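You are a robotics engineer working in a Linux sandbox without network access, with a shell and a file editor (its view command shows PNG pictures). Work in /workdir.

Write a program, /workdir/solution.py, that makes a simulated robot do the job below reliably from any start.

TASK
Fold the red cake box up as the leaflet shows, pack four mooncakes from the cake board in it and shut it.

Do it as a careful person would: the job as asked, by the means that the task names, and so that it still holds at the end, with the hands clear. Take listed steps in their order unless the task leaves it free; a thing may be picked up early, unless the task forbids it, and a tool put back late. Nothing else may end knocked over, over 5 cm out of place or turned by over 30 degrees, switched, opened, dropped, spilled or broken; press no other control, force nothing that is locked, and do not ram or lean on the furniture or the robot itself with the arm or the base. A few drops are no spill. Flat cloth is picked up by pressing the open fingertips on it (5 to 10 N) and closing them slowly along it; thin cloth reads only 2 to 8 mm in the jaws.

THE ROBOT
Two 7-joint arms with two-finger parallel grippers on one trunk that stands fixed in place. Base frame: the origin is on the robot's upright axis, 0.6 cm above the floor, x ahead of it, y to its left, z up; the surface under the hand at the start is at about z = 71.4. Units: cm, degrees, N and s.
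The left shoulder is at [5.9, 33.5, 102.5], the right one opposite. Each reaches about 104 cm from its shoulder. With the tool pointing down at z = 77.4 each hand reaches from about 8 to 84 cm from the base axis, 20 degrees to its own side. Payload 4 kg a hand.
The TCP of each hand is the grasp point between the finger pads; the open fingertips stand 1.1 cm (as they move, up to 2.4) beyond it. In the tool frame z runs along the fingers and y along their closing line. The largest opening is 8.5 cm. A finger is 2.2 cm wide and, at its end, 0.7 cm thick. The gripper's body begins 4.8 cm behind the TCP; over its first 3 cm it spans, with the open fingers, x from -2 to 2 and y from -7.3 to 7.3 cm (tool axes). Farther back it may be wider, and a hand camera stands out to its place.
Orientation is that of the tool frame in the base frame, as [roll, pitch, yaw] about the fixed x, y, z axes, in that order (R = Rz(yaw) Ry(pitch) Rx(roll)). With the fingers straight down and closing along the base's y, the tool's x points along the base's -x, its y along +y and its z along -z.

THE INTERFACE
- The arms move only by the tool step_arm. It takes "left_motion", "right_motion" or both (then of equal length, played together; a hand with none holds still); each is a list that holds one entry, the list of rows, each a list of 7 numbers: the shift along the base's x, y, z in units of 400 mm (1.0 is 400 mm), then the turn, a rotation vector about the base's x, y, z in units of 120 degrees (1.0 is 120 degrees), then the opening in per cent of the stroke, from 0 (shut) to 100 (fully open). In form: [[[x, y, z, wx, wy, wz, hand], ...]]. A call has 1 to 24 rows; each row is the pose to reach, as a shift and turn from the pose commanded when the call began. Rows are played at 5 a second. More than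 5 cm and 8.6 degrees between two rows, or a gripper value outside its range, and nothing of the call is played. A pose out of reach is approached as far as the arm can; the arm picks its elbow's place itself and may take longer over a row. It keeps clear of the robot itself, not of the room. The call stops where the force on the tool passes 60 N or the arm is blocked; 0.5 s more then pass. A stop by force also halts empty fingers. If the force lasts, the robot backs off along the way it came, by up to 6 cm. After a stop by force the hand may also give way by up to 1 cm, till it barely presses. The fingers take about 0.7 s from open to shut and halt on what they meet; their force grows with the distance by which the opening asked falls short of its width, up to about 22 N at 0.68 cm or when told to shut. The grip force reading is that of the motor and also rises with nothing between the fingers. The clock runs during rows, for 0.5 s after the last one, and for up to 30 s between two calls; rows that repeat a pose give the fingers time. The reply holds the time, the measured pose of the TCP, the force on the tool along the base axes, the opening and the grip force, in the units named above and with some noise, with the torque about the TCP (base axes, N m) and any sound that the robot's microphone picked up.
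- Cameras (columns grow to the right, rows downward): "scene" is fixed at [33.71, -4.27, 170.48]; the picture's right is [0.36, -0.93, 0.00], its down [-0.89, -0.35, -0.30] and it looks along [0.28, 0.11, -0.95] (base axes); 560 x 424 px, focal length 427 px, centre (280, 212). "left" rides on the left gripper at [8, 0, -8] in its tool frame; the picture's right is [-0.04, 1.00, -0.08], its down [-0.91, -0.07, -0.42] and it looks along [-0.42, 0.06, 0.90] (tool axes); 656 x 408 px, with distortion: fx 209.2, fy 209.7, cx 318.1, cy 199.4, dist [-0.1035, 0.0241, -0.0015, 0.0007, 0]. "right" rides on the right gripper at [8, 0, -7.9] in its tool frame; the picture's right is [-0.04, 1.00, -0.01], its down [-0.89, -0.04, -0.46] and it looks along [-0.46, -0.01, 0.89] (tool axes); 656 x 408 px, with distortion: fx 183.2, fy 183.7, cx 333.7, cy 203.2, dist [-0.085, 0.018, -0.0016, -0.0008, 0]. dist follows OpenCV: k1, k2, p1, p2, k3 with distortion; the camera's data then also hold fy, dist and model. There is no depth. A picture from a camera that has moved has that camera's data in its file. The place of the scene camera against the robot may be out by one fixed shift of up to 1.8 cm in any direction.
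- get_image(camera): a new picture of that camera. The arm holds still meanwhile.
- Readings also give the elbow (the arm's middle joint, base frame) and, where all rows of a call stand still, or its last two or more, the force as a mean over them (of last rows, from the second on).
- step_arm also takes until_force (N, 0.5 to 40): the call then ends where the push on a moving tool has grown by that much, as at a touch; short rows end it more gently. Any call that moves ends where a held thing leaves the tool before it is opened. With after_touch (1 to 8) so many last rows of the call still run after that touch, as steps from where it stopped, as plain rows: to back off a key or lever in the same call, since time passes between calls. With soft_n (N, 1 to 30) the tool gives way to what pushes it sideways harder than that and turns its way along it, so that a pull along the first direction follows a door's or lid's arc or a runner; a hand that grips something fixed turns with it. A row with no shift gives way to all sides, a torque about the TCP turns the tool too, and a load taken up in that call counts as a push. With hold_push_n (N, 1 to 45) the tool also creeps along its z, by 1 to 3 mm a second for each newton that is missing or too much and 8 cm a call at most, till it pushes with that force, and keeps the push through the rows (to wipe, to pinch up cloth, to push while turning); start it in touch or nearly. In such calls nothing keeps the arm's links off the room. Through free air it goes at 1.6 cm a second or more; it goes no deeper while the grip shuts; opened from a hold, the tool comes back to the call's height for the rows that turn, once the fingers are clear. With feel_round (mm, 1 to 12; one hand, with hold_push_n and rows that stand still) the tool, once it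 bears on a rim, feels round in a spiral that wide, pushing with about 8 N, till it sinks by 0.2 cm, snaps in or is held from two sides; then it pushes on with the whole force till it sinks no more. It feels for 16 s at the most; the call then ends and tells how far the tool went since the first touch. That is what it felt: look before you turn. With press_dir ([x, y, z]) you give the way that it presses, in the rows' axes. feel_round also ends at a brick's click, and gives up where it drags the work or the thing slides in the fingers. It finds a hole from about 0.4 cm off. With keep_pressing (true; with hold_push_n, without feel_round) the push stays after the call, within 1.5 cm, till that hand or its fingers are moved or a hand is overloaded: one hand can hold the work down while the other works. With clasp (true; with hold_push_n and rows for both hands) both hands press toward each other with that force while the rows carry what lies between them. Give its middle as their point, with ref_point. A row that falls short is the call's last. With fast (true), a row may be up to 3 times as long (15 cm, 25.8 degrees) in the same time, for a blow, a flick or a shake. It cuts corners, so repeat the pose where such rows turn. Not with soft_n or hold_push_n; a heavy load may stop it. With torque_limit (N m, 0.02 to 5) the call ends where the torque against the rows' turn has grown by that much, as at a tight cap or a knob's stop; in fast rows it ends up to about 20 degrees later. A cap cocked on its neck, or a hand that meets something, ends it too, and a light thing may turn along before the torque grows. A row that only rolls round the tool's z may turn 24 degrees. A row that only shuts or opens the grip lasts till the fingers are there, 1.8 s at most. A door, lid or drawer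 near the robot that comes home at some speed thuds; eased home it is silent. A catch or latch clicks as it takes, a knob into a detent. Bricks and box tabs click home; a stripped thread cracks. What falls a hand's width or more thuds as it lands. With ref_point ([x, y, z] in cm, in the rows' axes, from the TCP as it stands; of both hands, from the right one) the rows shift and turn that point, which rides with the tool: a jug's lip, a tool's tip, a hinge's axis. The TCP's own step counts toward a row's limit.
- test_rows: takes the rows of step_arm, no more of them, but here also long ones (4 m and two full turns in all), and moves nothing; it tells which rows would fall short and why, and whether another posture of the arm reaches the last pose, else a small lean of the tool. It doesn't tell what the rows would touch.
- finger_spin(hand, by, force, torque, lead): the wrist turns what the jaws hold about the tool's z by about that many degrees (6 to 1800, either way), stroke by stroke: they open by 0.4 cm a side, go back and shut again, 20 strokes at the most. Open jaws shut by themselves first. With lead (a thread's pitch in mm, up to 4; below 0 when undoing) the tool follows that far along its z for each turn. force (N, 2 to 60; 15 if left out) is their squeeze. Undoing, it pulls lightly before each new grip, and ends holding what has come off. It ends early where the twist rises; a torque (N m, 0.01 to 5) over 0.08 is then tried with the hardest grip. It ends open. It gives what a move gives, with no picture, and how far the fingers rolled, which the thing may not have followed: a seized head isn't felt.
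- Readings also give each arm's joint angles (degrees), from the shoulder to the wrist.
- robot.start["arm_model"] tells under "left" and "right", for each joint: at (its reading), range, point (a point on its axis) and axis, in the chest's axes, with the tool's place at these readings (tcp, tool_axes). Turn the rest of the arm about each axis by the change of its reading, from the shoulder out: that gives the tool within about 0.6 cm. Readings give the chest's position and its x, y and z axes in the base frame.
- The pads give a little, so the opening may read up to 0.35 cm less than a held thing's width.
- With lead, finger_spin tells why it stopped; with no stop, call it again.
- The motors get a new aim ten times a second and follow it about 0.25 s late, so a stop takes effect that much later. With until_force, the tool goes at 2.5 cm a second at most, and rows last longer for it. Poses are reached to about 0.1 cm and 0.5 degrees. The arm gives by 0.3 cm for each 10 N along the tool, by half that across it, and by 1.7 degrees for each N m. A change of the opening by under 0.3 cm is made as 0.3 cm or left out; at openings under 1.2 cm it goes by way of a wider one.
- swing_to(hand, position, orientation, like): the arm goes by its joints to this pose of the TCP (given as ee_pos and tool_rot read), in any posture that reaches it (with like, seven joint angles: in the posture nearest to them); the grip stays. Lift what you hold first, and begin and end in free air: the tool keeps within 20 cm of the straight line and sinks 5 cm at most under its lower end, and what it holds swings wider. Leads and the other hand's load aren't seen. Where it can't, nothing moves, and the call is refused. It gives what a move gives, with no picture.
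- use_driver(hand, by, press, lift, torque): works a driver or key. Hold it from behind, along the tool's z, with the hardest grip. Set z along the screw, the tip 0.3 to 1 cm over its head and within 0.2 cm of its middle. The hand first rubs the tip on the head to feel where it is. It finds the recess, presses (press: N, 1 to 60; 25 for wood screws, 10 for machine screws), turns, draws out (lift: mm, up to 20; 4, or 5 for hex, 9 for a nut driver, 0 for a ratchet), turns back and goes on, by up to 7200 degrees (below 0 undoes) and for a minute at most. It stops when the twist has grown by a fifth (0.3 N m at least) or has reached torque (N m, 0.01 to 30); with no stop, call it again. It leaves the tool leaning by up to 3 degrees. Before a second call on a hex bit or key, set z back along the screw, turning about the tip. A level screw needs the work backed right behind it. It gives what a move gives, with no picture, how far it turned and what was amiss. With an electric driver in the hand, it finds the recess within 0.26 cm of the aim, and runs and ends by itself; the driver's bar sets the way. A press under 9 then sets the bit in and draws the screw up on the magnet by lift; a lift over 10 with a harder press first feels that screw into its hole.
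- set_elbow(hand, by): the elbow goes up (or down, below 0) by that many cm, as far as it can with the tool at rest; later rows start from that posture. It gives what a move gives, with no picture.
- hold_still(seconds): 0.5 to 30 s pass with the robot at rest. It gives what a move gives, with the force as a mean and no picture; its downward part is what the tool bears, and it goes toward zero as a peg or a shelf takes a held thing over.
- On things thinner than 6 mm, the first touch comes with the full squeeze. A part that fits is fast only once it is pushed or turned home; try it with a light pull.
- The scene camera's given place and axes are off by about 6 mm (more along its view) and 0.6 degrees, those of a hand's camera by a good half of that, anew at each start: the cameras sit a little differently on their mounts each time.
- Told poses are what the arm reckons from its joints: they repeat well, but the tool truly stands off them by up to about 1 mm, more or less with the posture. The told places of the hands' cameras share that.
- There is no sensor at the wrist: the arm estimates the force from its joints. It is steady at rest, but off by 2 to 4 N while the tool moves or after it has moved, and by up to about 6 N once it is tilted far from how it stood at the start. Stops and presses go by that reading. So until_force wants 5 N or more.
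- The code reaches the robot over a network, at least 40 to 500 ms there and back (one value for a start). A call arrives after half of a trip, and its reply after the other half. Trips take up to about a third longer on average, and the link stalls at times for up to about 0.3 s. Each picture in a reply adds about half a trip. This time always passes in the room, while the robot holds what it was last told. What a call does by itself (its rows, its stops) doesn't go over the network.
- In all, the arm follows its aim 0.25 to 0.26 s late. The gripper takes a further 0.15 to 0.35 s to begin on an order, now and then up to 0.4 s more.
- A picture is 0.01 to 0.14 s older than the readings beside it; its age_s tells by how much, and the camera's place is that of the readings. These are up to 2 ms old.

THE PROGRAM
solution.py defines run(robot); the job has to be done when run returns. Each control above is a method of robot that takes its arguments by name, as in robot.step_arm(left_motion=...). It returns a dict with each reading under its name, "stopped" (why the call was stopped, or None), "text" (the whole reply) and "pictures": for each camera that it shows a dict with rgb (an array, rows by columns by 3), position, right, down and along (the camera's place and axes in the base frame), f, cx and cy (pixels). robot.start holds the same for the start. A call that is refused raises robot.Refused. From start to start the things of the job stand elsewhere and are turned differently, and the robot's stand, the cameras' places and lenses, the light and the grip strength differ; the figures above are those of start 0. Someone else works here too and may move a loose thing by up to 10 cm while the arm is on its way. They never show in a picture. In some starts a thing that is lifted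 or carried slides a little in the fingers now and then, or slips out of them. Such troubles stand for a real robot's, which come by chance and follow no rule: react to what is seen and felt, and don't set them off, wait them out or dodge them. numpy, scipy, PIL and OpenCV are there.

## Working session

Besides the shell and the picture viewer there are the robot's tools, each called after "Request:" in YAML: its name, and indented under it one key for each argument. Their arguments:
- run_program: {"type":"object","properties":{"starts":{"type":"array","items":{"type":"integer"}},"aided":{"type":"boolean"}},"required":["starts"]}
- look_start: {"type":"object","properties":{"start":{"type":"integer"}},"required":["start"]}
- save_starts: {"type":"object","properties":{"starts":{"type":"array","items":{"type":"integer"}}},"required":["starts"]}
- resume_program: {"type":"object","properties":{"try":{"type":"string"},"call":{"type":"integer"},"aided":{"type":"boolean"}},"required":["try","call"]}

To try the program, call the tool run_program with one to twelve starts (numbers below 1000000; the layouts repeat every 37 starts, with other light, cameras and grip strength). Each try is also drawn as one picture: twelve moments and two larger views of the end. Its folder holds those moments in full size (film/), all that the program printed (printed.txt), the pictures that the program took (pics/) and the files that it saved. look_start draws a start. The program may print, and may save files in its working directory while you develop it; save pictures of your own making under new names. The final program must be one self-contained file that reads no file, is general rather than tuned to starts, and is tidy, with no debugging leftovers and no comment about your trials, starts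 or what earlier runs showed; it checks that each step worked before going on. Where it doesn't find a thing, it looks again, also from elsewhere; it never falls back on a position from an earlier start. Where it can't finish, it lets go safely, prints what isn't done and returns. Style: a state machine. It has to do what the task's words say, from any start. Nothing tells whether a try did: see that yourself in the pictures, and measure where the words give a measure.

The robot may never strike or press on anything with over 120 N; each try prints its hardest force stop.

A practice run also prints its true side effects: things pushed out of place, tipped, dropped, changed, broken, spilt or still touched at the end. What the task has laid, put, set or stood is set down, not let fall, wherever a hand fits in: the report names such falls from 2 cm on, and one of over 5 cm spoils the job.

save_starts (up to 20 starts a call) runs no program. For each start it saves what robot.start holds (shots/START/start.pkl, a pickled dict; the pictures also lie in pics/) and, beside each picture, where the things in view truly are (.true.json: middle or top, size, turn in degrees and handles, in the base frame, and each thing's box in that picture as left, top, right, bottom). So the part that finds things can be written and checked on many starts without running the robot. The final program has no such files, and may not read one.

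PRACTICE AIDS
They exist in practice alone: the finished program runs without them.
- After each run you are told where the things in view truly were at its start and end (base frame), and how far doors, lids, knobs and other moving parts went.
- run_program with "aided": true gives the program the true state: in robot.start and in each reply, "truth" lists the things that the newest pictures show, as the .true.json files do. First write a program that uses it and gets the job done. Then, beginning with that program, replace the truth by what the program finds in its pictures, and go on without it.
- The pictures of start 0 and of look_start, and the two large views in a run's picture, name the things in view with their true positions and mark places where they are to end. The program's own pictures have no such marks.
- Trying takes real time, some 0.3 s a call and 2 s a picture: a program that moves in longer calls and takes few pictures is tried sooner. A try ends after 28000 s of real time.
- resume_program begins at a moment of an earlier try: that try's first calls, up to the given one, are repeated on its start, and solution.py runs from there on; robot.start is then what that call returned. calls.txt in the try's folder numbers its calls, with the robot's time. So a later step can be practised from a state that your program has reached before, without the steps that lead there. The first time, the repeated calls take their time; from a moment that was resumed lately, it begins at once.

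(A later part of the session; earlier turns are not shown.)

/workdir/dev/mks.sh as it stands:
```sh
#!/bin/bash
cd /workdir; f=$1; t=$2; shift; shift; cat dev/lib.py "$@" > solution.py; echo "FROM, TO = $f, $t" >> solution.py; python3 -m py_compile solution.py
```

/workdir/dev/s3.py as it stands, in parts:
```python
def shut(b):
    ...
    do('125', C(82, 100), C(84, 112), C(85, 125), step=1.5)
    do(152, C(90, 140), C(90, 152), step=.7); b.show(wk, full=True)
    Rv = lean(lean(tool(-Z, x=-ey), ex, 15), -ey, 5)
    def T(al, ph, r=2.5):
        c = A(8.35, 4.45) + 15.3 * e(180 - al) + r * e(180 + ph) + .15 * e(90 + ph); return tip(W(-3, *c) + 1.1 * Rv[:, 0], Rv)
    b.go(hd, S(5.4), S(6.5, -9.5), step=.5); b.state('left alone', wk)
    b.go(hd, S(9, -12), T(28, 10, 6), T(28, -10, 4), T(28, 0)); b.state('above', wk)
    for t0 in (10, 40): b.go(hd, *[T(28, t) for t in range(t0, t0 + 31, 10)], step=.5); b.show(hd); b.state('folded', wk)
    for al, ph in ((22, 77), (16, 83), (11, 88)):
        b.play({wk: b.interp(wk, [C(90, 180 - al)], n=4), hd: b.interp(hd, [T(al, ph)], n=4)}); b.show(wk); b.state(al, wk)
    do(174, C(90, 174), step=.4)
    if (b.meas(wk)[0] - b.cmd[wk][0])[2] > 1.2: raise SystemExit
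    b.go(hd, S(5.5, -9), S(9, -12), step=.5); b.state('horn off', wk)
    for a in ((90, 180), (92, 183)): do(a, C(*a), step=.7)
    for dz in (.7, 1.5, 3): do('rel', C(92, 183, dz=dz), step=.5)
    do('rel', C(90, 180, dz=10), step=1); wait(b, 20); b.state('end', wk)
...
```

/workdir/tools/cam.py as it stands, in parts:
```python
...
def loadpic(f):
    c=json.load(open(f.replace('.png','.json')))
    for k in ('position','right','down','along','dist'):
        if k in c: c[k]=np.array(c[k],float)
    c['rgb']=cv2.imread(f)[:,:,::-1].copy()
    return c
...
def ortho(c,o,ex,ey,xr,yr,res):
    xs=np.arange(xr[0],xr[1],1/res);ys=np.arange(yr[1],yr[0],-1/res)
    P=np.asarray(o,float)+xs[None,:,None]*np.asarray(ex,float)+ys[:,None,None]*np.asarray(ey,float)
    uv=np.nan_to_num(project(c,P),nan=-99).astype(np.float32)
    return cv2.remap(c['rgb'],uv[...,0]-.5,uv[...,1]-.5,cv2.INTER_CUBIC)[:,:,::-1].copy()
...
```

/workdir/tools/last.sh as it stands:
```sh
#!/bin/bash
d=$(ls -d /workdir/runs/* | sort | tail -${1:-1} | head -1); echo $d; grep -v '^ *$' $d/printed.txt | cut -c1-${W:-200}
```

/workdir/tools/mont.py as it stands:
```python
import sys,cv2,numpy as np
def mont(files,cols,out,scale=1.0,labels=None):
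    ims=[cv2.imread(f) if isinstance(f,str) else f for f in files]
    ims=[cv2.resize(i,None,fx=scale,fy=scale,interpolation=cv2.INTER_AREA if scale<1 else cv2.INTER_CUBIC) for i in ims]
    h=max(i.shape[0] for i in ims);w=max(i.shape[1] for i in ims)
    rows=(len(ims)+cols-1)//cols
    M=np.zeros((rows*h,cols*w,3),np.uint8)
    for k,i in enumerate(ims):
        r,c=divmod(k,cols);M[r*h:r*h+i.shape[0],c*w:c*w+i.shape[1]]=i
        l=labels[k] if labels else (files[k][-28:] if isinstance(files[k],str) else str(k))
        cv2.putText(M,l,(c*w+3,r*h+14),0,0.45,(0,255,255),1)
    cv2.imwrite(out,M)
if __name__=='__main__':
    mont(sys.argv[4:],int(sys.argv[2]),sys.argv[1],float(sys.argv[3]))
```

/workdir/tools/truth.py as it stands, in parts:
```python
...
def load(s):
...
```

Request:
resume_program:
  try: "042_start33"
  call: 296
  aided: true

```text
start 33: the program ran to its end; ended at 597 s after 46 calls; force stops 0; side effects: cake box flap is still touched; picture: runs/045_start33/film.png
truly, at the start (base frame, cm): red cake box middle [48.4, 5.7, 71.7], turned -88.0 degrees; mooncake middle [49.7, -16.3, 74.1], turned 116.0 degrees; red cake box inside top [48.5, 5.7, 71.8], turned -88.0 degrees; mooncake middle [58.5, -15.6, 74.1], turned -158.0 degrees; mooncake middle [49.7, -29.2, 74.1], turned 38.0 degrees; mooncake middle [56.2, -25.2, 74.1], turned -35.0 degrees; red cake box left side middle [48.1, 15.5, 71.7], turned to 0.0 degrees (shut 90.0, open 0.0); red cake box left front ear middle [37.6, 15.2, 71.7], turned to -0.0 degrees (shut 90.0, open 0.0); red cake box front wall middle [38.0, 5.4, 71.7], turned to -0.0 degrees (shut 90.0, open 0.0); cake board middle [53.7, -22.5, 72.1], turned 101.0 degrees; red cake box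 wall top middle [35.6, 5.3, 71.7], turned to -0.0 degrees (shut 90.0, open 0.0); red cake box inner wall middle [33.1, 5.3, 71.7], turned to 0.0 degrees (shut 90.0, open 0.0); red cake box left back ear middle [58.4, 15.7, 71.7], turned to 0.0 degrees (shut 90.0, open 0.0); red cake box back wall middle [58.7, 6.0, 71.7], turned to -0.0 degrees (shut 90.0, open 0.0); red cake box right side middle [48.6, -4.1, 71.7], turned to 0.0 degrees (shut 90.0, open 0.0); red cake box right front ear middle [38.1, -4.4, 71.7], turned to -0.0 degrees (shut 90.0, open 0.0)
truly, at the end (base frame, cm): red cake box middle [49.4, 5.7, 71.7], turned -88.0 degrees; red cake box lid flap middle [40.9, 5.4, 76.9], turned to 38.6 degrees (shut 90.0, open 0.0); red cake box wall top middle [41.5, 5.4, 76.0], turned to 93.4 degrees (shut 90.0, open 0.0); red cake box front wall middle [41.2, 5.4, 73.8], turned to 89.4 degrees (shut 90.0, open 0.0); red cake box lid middle [49.9, 5.7, 76.9], turned to 83.5 degrees (shut 90.0, open 0.0); red cake box left lid wing middle [49.2, 12.8, 75.3], turned to 93.7 degrees (shut 90.0, open 0.0); red cake box left side middle [49.1, 13.3, 73.8], turned to 90.7 degrees (shut 90.0, open 0.0); red cake box right lid wing middle [49.7, -1.4, 75.3], turned to 93.2 degrees (shut 90.0, open 0.0); red cake box back wall middle [57.5, 6.0, 73.8], turned to 89.7 degrees (shut 90.0, open 0.0); red cake box right side middle [49.7, -1.9, 73.8], turned to 91.6 degrees (shut 90.0, open 0.0); cake board middle [53.7, -22.5, 72.1], turned 101.0 degrees; cake box leaflet middle [94.3, -2.1, 84.8], turned -93.0 degrees
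truly, parts that move: red cake box left side turns from 90 (shut) to 0 (open) degrees: 0 at the start, 0 to 90.7 on the way, 90.7 at the end; red cake box left front ear turns from 90 (shut) to 0 (open) degrees: -0 at the start, -0 to 90 on the way, 90 at the end; red cake box front wall turns from 90 (shut) to 0 (open) degrees: -0 at the start, -0 to 90.5 on the way, 89.4 at the end; red cake box wall top turns from 90 (shut) to 0 (open) degrees: -0 at the start, -0 to 94.6 on the way, 93.4 at the end; red cake box inner wall turns from 90 (shut) to 0 (open) degrees: 0 at the start, 0 to 92.8 on the way, 85.7 at the end; red cake box left back ear turns from 90 (shut) to 0 (open) degrees: 0 at the start, 0 to 90.1 on the way, 90 at the end; red cake box back wall turns from 90 (shut) to 0 (open) degrees: -0 at the start, -0 to 90.6 on the way, 89.7 at the end; red cake box right side turns from 90 (shut) to 0 (open) degrees: 0 at the start, 0 to 91.7 on the way, 91.6 at the end
```

```bash
cd /workdir && tools/last.sh | tail -n +12
```

```text
[14]  l err [-0.05  0.08 -0.01] r 0.2 F [1.2 0.3 2.3] gap 8.53 0.1 p [55.12 10.32 78.2 ] q [-24  80 -46  71 -12  64  77] el [43.4, 50.5, 110.5]
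[16] left alone BOX [49.3, 5.8, 71.7] -88.0  FW=89
[18] above BOX [49.3, 5.8, 71.7] -88.0  
[19]  r err [-0.05 -0.02  0.  ] r 0.2 F [-0.4 -0.9  1.4] gap 0.0 75.5
[20] folded BOX [49.7, 5.8, 71.7] -89.0  L=64 LF=54
[21]  r err [-0.12  0.    0.06] r 0.3 F [-4.6  1.4  0.5] gap 0.0 76.0
[22] folded BOX [49.7, 5.8, 71.7] -89.0  BW=89 L=65 LF=82
[23]  l err [ 0.05  0.11 -0.01] r 0.2 F [ 3.   0.  -1.1] gap 8.53 0.5
[24] 22 BOX [49.7, 5.9, 71.7] -89.0  BW=88 L=72 LF=84
[25]  l err [ 0.03  0.13 -0.03] r 0.2 F [ 0.5 -0.4  0.1] gap 8.53 0.8
[26] 16 BOX [49.6, 5.8, 71.7] -88.0  BW=86 L=80 LF=82 RBE=90
[27]  l err [0.13 0.08 0.33] r 0.8 F [2.9 2.  7.5] gap 8.39 15.1
[28] 11 BOX [49.6, 5.8, 71.7] -88.0  FW=90 LBE=89 L=81
[29] 174 l err [0.15 0.07 0.86] r 3.0 F [ 4.3  1.8 15.9] gap 8.35 25.8
[30]  BOX [49.6, 5.8, 71.8] -88.0 1 IW=86 WT=95
  call 31 stopped: stopped in row 6 (left hand): the held thing left the tool; the commanded pose is now the measured one
[32] horn off BOX [49.4, 5.7, 71.7] -88.0  BW=88 FW=89 L=86 LF=46 WT=93
[33] (90, 180) l err [-0.06 -0.05  0.32] r 0.4 F [-1.8 -0.1  6.6] gap 8.14 1.0
[34]  BOX [49.5, 5.7, 71.7] -88.0  BW=90 L=87 LF=29
[35] (92, 183) l err [ 0.02 -0.    0.58] r 0.6 F [ 0.6 -1.5 11.6] gap 8.14 1.9
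[36]  BOX [49.5, 5.7, 71.7] -88.0  LBE=90 LF=16
[37] rel l err [-0.07  0.02  0.06] r 0.3 F [-0.5 -0.7  4. ] gap 8.06 0.2
[38]  BOX [49.4, 5.7, 71.7] -88.0  LF=28
[39] rel l err [-0.07  0.02  0.02] r 0.1 F [-0.4 -0.9  0.6] gap 8.06 0.0
[40]  BOX [49.4, 5.7, 71.7] -88.0  L=84 LF=36
[41] rel l err [-0.05  0.04  0.07] r 0.2 F [-1.3  0.8  0.9] gap 8.06 0.0
[42]  BOX [49.4, 5.7, 71.7] -88.0  
[43] rel l err [-0.02  0.04  0.04] r 0.2 F [-2.2 -0.6  0.1] gap 8.06 0.0
[44]  BOX [49.4, 5.7, 71.7] -88.0  LF=39
[46] end BOX [49.4, 5.7, 71.7] -88.0  
=== end 46
```

```bash
cd /workdir && ls runs/045_start33/pics | grep png | tr '\n' ' '; python3 - <<'E'
import cv2,glob,numpy as np
fs=sorted(glob.glob('/workdir/runs/045_start33/pics/*left.png'))
ims=[cv2.resize(cv2.imread(f)[::-1,::-1][60:330,150:560],None,fx=1.1,fy=1.1) for f in fs[5:14]]
cv2.imwrite('/workdir/v/a.png',np.vstack([np.hstack(ims[i:i+3]) for i in (0,3,6)]))
E
```

```text
347_right.png 348_scene.png 355_left.png 357_left.png 359_left.png 361_left.png 363_left.png 365_left.png 368_left.png 370_left.png 372_left.png 374_left.png 376_left.png 378_left.png 380_left.png 382_left.png 384_left.png 386_left.png 388_left.png 390_left.png 392_left.png 395_left.png 
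```

View /workdir/v/a.png

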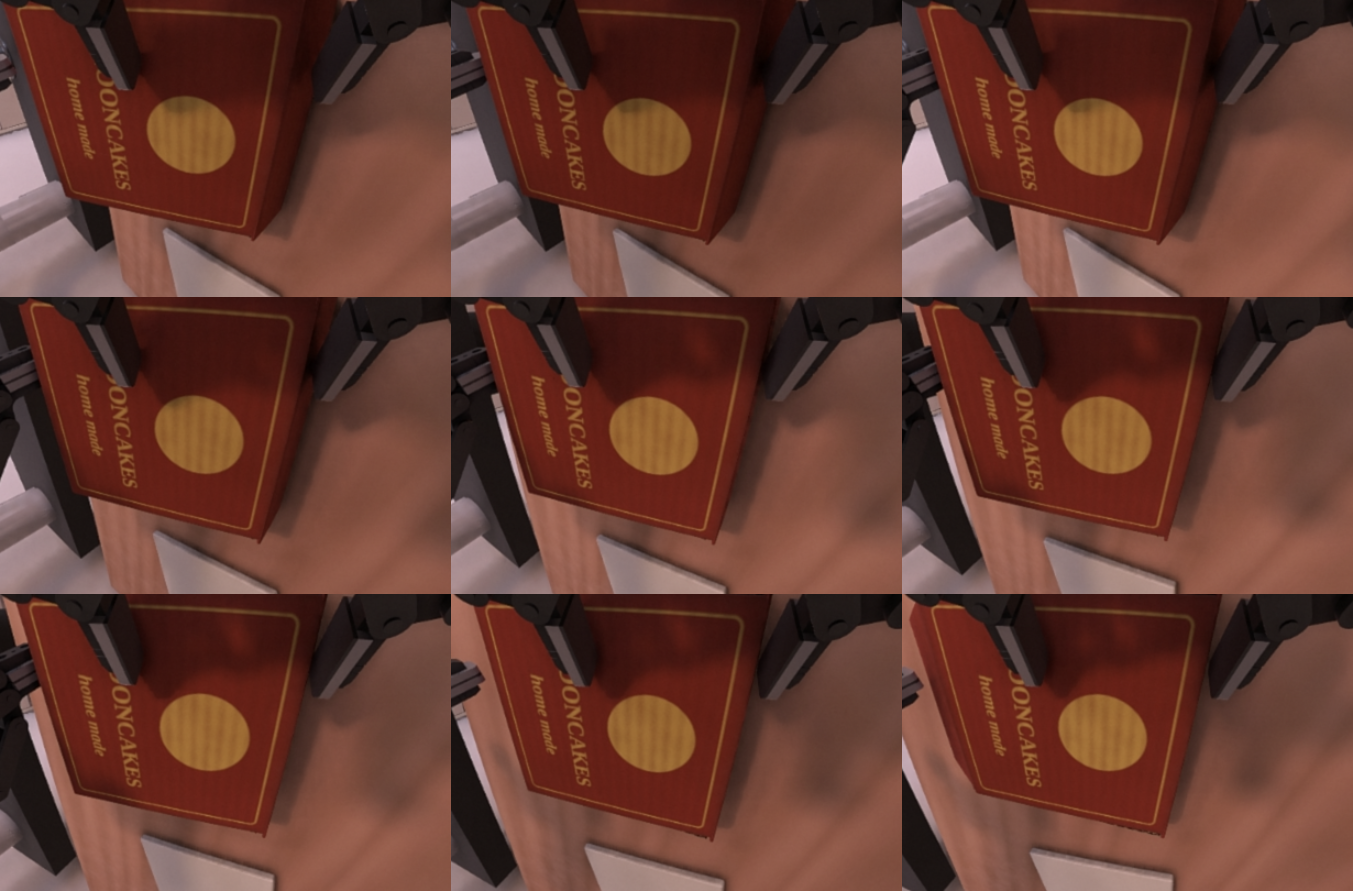

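```bash
cd /workdir && python3 - <<'E'
s=open('dev/s3.py').read()
s=s.replace("((22, 77), (16, 83), (11, 88))","((24, 90), (18, 102), (12, 104))")
open('dev/s3.py','w').write(s)
E
dev/mks.sh 11 11 dev/s1.py dev/s2.py dev/s3.py
```

```text
(no output)
```

Request:
resume_program:
  try: "042_start33"
  call: 296
  aided: true

```text
start 33: the program ran to its end; ended at 599 s after 46 calls; force stops 0; side effects: none; picture: runs/046_start33/film.png
truly, at the start (base frame, cm): red cake box middle [48.4, 5.7, 71.7], turned -88.0 degrees; mooncake middle [49.7, -16.3, 74.1], turned 116.0 degrees; red cake box inside top [48.5, 5.7, 71.8], turned -88.0 degrees; mooncake middle [58.5, -15.6, 74.1], turned -158.0 degrees; mooncake middle [49.7, -29.2, 74.1], turned 38.0 degrees; mooncake middle [56.2, -25.2, 74.1], turned -35.0 degrees; red cake box left side middle [48.1, 15.5, 71.7], turned to 0.0 degrees (shut 90.0, open 0.0); red cake box left front ear middle [37.6, 15.2, 71.7], turned to -0.0 degrees (shut 90.0, open 0.0); red cake box front wall middle [38.0, 5.4, 71.7], turned to -0.0 degrees (shut 90.0, open 0.0); cake board middle [53.7, -22.5, 72.1], turned 101.0 degrees; red cake box wall top middle [35.6, 5.3, 71.7], turned to -0.0 degrees (shut 90.0, open 0.0); red cake box inner wall middle [33.1, 5.3, 71.7], turned to 0.0 degrees (shut 90.0, open 0.0); red cake box left back ear middle [58.4, 15.7, 71.7], turned to 0.0 degrees (shut 90.0, open 0.0); red cake box back wall middle [58.7, 6.0, 71.7], turned to -0.0 degrees (shut 90.0, open 0.0); red cake box right side middle [48.6, -4.1, 71.7], turned to 0.0 degrees (shut 90.0, open 0.0); red cake box right front ear middle [38.1, -4.4, 71.7], turned to -0.0 degrees (shut 90.0, open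 0.0)
truly, at the end (base frame, cm): red cake box middle [49.2, 5.7, 71.7], turned -87.0 degrees; red cake box inside top [49.4, 5.7, 71.8], turned -87.0 degrees; red cake box wall top middle [41.4, 5.4, 76.0], turned to 86.3 degrees (shut 90.0, open 0.0); red cake box front wall middle [41.0, 5.4, 73.8], turned to 89.3 degrees (shut 90.0, open 0.0); red cake box inner wall middle [41.7, 5.4, 73.9], turned to 92.8 degrees (shut 90.0, open 0.0); red cake box lid flap middle [42.2, 5.4, 73.6], turned to 84.3 degrees (shut 90.0, open 0.0); red cake box lid middle [49.9, 5.8, 75.6], turned to 95.2 degrees (shut 90.0, open 0.0); red cake box left lid wing middle [49.4, 12.9, 74.0], turned to 93.6 degrees (shut 90.0, open 0.0); red cake box back wall middle [57.5, 6.1, 73.8], turned to 87.3 degrees (shut 90.0, open 0.0); red cake box left side middle [48.8, 13.4, 73.8], turned to 90.7 degrees (shut 90.0, open 0.0); red cake box right lid wing middle [50.0, -1.3, 74.0], turned to 93.1 degrees (shut 90.0, open 0.0); red cake box right side middle [49.6, -1.8, 73.8], turned to 91.7 degrees (shut 90.0, open 0.0); cake board middle [53.7, -22.5, 72.1], turned 101.0 degrees; cake box leaflet middle [94.3, -2.1, 84.8], turned -93.0 degrees
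truly, parts that move: red cake box left side turns from 90 (shut) to 0 (open) degrees: 0 at the start, 0 to 90.7 on the way, 90.7 at the end; red cake box left front ear turns from 90 (shut) to 0 (open) degrees: -0 at the start, -0 to 90 on the way, 90 at the end; red cake box front wall turns from 90 (shut) to 0 (open) degrees: -0 at the start, -0 to 90.5 on the way, 89.3 at the end; red cake box wall top turns from 90 (shut) to 0 (open) degrees: -0 at the start, -0 to 86.3 on the way, 86.3 at the end; red cake box inner wall turns from 90 (shut) to 0 (open) degrees: 0 at the start, 0 to 92.8 on the way, 92.8 at the end; red cake box left back ear turns from 90 (shut) to 0 (open) degrees: 0 at the start, 0 to 90.1 on the way, 89.4 at the end; red cake box back wall turns from 90 (shut) to 0 (open) degrees: -0 at the start, -0 to 90.6 on the way, 87.3 at the end; red cake box right side turns from 90 (shut) to 0 (open) degrees: 0 at the start, 0 to 91.7 on the way, 91.7 at the end
```

```bash
cd /workdir && tools/last.sh | tail -n +12
```

```text
[14]  l err [-0.05  0.08 -0.01] r 0.2 F [1.2 0.3 2.3] gap 8.53 0.1 p [55.12 10.32 78.2 ] q [-24  80 -46  71 -12  64  77] el [43.4, 50.5, 110.5]
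[16] left alone BOX [49.3, 5.8, 71.7] -88.0  FW=89
[18] above BOX [49.2, 5.8, 71.7] -88.0  
[19]  r err [-0.    0.01 -0.06] r 0.2 F [-1.7 -0.6  1.6] gap 0.0 75.5
[20] folded BOX [49.7, 5.8, 71.7] -89.0  L=64 LF=57
[21]  r err [-0.07 -0.01  0.06] r 0.2 F [-4.5  0.4  0. ] gap 0.0 76.0
[22] folded BOX [49.7, 5.8, 71.7] -89.0  BW=89 LF=84
[23]  l err [0.18 0.14 0.01] r 0.3 F [ 3.2 -0.5  1.1] gap 8.57 0.7
[24] 24 BOX [49.8, 5.9, 71.7] -88.0  BW=88 L=70 LF=97
  call 25 stopped: stopped in row 4 (left hand): the held thing left the tool; the commanded pose is now the measured one
[25]  l err [0. 0. 0.] r 0.0 F [0.1 0.7 0.9] gap 8.42 1.8
[26] 18 BOX [49.7, 5.9, 71.7] -88.0  BW=85 LBE=89 L=78 LF=99 RBE=89
[27]  l err [0.1  0.06 0.04] r 0.2 F [1.9 1.1 3. ] gap 8.03 2.4
[28] 12 BOX [49.4, 5.8, 71.7] -89.0  BW=86 L=83 LF=105
[29] 174 l err [ 0.12 -0.06  0.51] r 0.4 F [ 1.4  0.3 10.2] gap 8.03 2.5
[30]  BOX [49.4, 5.7, 71.7] -88.0  L=84 LF=104
[32] horn off BOX [49.3, 5.7, 71.7] -88.0  L=88 LF=90
[33] (90, 180) l err [-0.1  -0.03  0.09] r 0.1 F [-0.8  0.6  2.4] gap 8.03 0.1
[34]  BOX [49.3, 5.7, 71.7] -87.0  BW=87 L=93 LF=87
[35] (92, 183) l err [-0.07  0.04  0.09] r 0.4 F [-1.6  0.6  3.9] gap 8.03 0.2
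[36]  BOX [49.2, 5.7, 71.7] -87.0  L=95 LF=84
[37] rel l err [-0.13 -0.    0.01] r 0.3 F [-1.5 -0.4  1. ] gap 8.03 0.1
[38]  BOX [49.2, 5.7, 71.7] -87.0  
[39] rel l err [-0.14 -0.    0.04] r 0.3 F [-1.2 -1.   0.1] gap 8.03 0.1
[40]  BOX [49.2, 5.7, 71.7] -87.0  
[41] rel l err [-0.12 -0.02  0.04] r 0.3 F [0.2 0.8 3.2] gap 8.03 0.0
[42]  BOX [49.2, 5.7, 71.7] -87.0  
[43] rel l err [-0.09  0.01  0.04] r 0.2 F [-2.2 -1.9  2.2] gap 8.03 0.1
[44]  BOX [49.2, 5.7, 71.7] -87.0  
[46] end BOX [49.2, 5.7, 71.7] -87.0  
=== end 46
```

```bash
cd /workdir && cat > tools/orthoall.py <<'E'
import sys; sys.path.insert(0,'tools')
from cam import *; from truth import load
ims=[]
for s in range(int(sys.argv[1]),int(sys.argv[2])):
    th,ck=load(s); c=loadpic(f'shots/{s}/pics/000_scene.png'); zt=th['red cake box']['centre'][2]-.15
    im=ortho(c,(0,0,zt),(0,-1,0),(1,0,0),(-55,55),(15,110),2.8)
    for x in (30,50,70,90): cv2.line(im,(0,int((110-x)*2.8)),(12,int((110-x)*2.8)),(0,255,0),1); cv2.circle(im,(154,int((110-x)*2.8)),2,(0,255,0),-1)
    b=th['red cake box']
    cv2.putText(im,'%d (%.0f,%.0f) %.0f'%(s,b['centre'][0],b['centre'][1],b['yaw']),(3,14),0,.5,(0,255,255),1); ims.append(im)
while len(ims)%5: ims.append(ims[0]*0)
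cv2.imwrite('v/a.png',np.vstack([np.hstack(ims[i:i+5]) for i in range(0,len(ims),5)]))
E
python3 tools/orthoall.py 0 20; cp v/a.png v/b.png; python3 tools/orthoall.py 20 37
```

```text
(no output)
```

View /workdir/v/b.png

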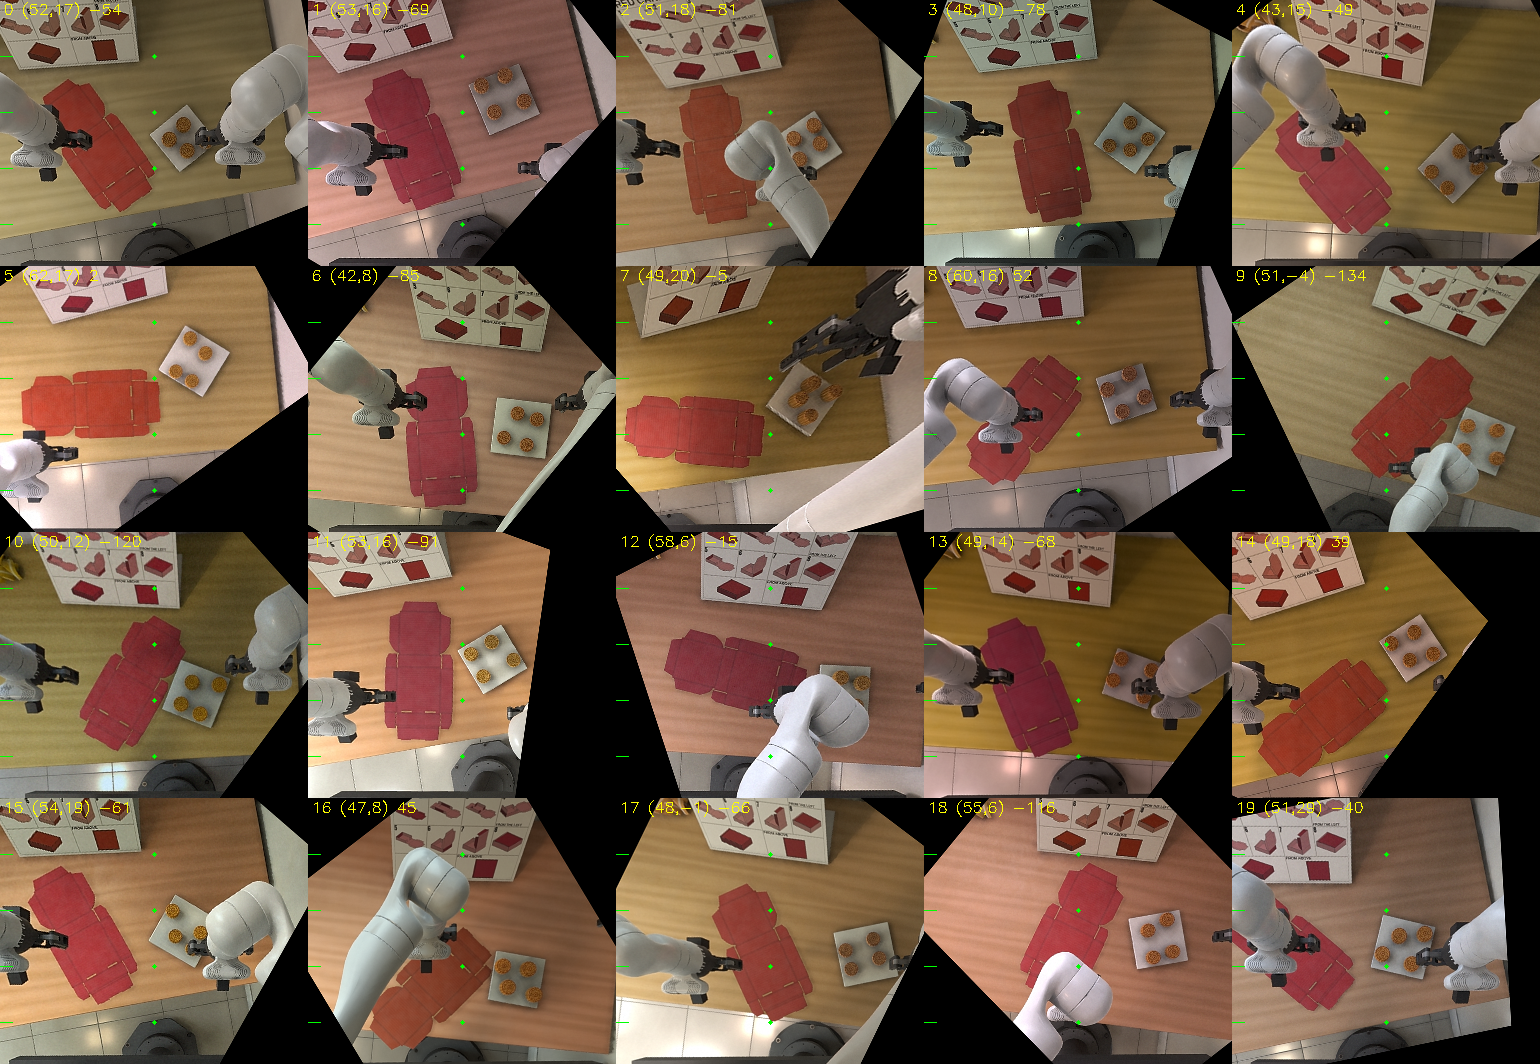

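View /workdir/v/a.png

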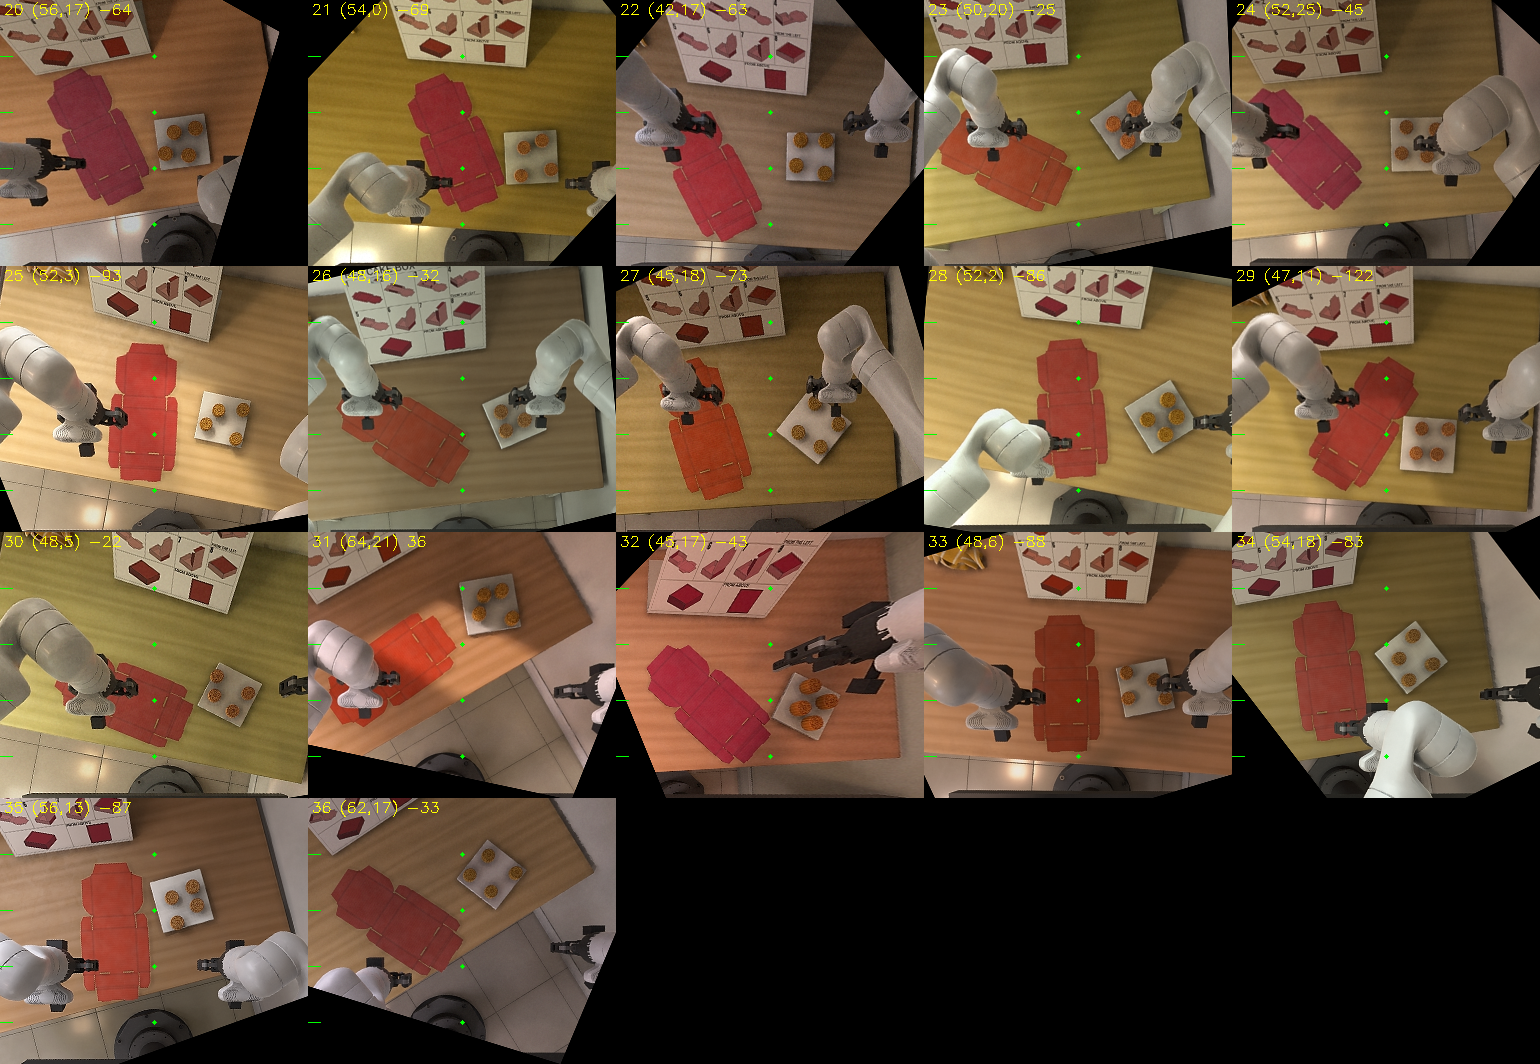

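```bash
cd /workdir && python3 tools/mont.py v/a.png 3 0.72 shots/{31,26,7}/pics/000_left.png shots/{31,26,7}/pics/000_right.png shots/{27,1,13}/pics/000_left.png; ls runs/046_start33/pics | head -5; python3 - <<'E'
import pickle,sys,numpy as np
sys.path.insert(0,'tools'); from truth import load
L=[];names=set()
for s in range(37):
    d=pickle.load(open(f'shots/{s}/start.pkl','rb')); th,ck=load(s); names|={k for k in th if not k.startswith('red')}
    L.append(d['left_ee_pos']+d['right_ee_pos']+list(np.abs(d['left_tool_rot']))+d['left_joint angles'])
    print(s,[(k[:6],v['centre'][:2]) for k,v in th.items() if not k.startswith(('red','cake b'))],end='; ')
print(names); print(np.min(L,0),np.max(L,0))
for j in d['arm_model']['left']['joints'] if 'joints' in d['arm_model']['left'] else [d['arm_model']['left']]: print(j)
E
```

```text
347_right.json
347_right.png
348_scene.json
348_scene.png
355_left.json
0 []; 1 []; 2 []; 3 []; 4 []; 5 []; 6 []; 7 []; 8 []; 9 []; 10 []; 11 []; 12 []; 13 []; 14 []; 15 []; 16 []; 17 []; 18 []; 19 []; 20 []; 21 []; 22 []; 23 []; 24 []; 25 []; 26 []; 27 []; 28 []; 29 []; 30 []; 31 []; 32 []; 33 []; 34 []; 35 []; 36 []; {'cake board'}
[ 37.57  -2.31  95.05  43.68 -54.88  95.16 179.9    0.   179.8  -34.2
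  16.9  -85.4   68.    -1.7   66.2  130.8 ] [ 5.7960e+01  2.7950e+01  1.0575e+02  5.8050e+01 -1.0100e+01  1.0682e+02
  1.8000e+02  1.0000e-01  1.8000e+02  5.0600e+01  4.1300e+01  3.8000e+00
  8.7500e+01  4.1200e+01  9.0800e+01  1.5130e+02]
{'at': [-29.01, 40.77, -78.99, 84.67, 39.89, 86.92, 130.84], 'range': [[-175.0, 175.0], [-126.0, 126.0], [-175.0, 175.0], [2.0, 145.0], [-175.0, 175.0], [-117.0, 117.0], [-175.0, 175.0]], 'point': [[6.0, 33.0, -12.84], [5.74, 33.47, 0.0], [17.44, 40.69, 15.93], [29.1, 47.02, 32.27], [42.36, 30.94, 31.56], [49.26, 22.92, 30.99], [49.24, 22.9, 14.25]], 'axis': [[0.0, 0.0, -1.0], [-0.485, 0.8745, 0.0], [0.5711, 0.3167, 0.7573], [0.5575, 0.5275, -0.641], [0.653, -0.7554, -0.0537], [0.7565, 0.654, -0.0008], [-0.0006, -0.0005, -1.0]], 'slides': [False, False, False, False, False, False, False], 'tcp': [49.23, 22.9, 0.04], 'tool_axes': [[-1.0, 0.0, 0.0006], [0.0, 1.0, -0.0005], [-0.0006, -0.0005, -1.0]]}
```

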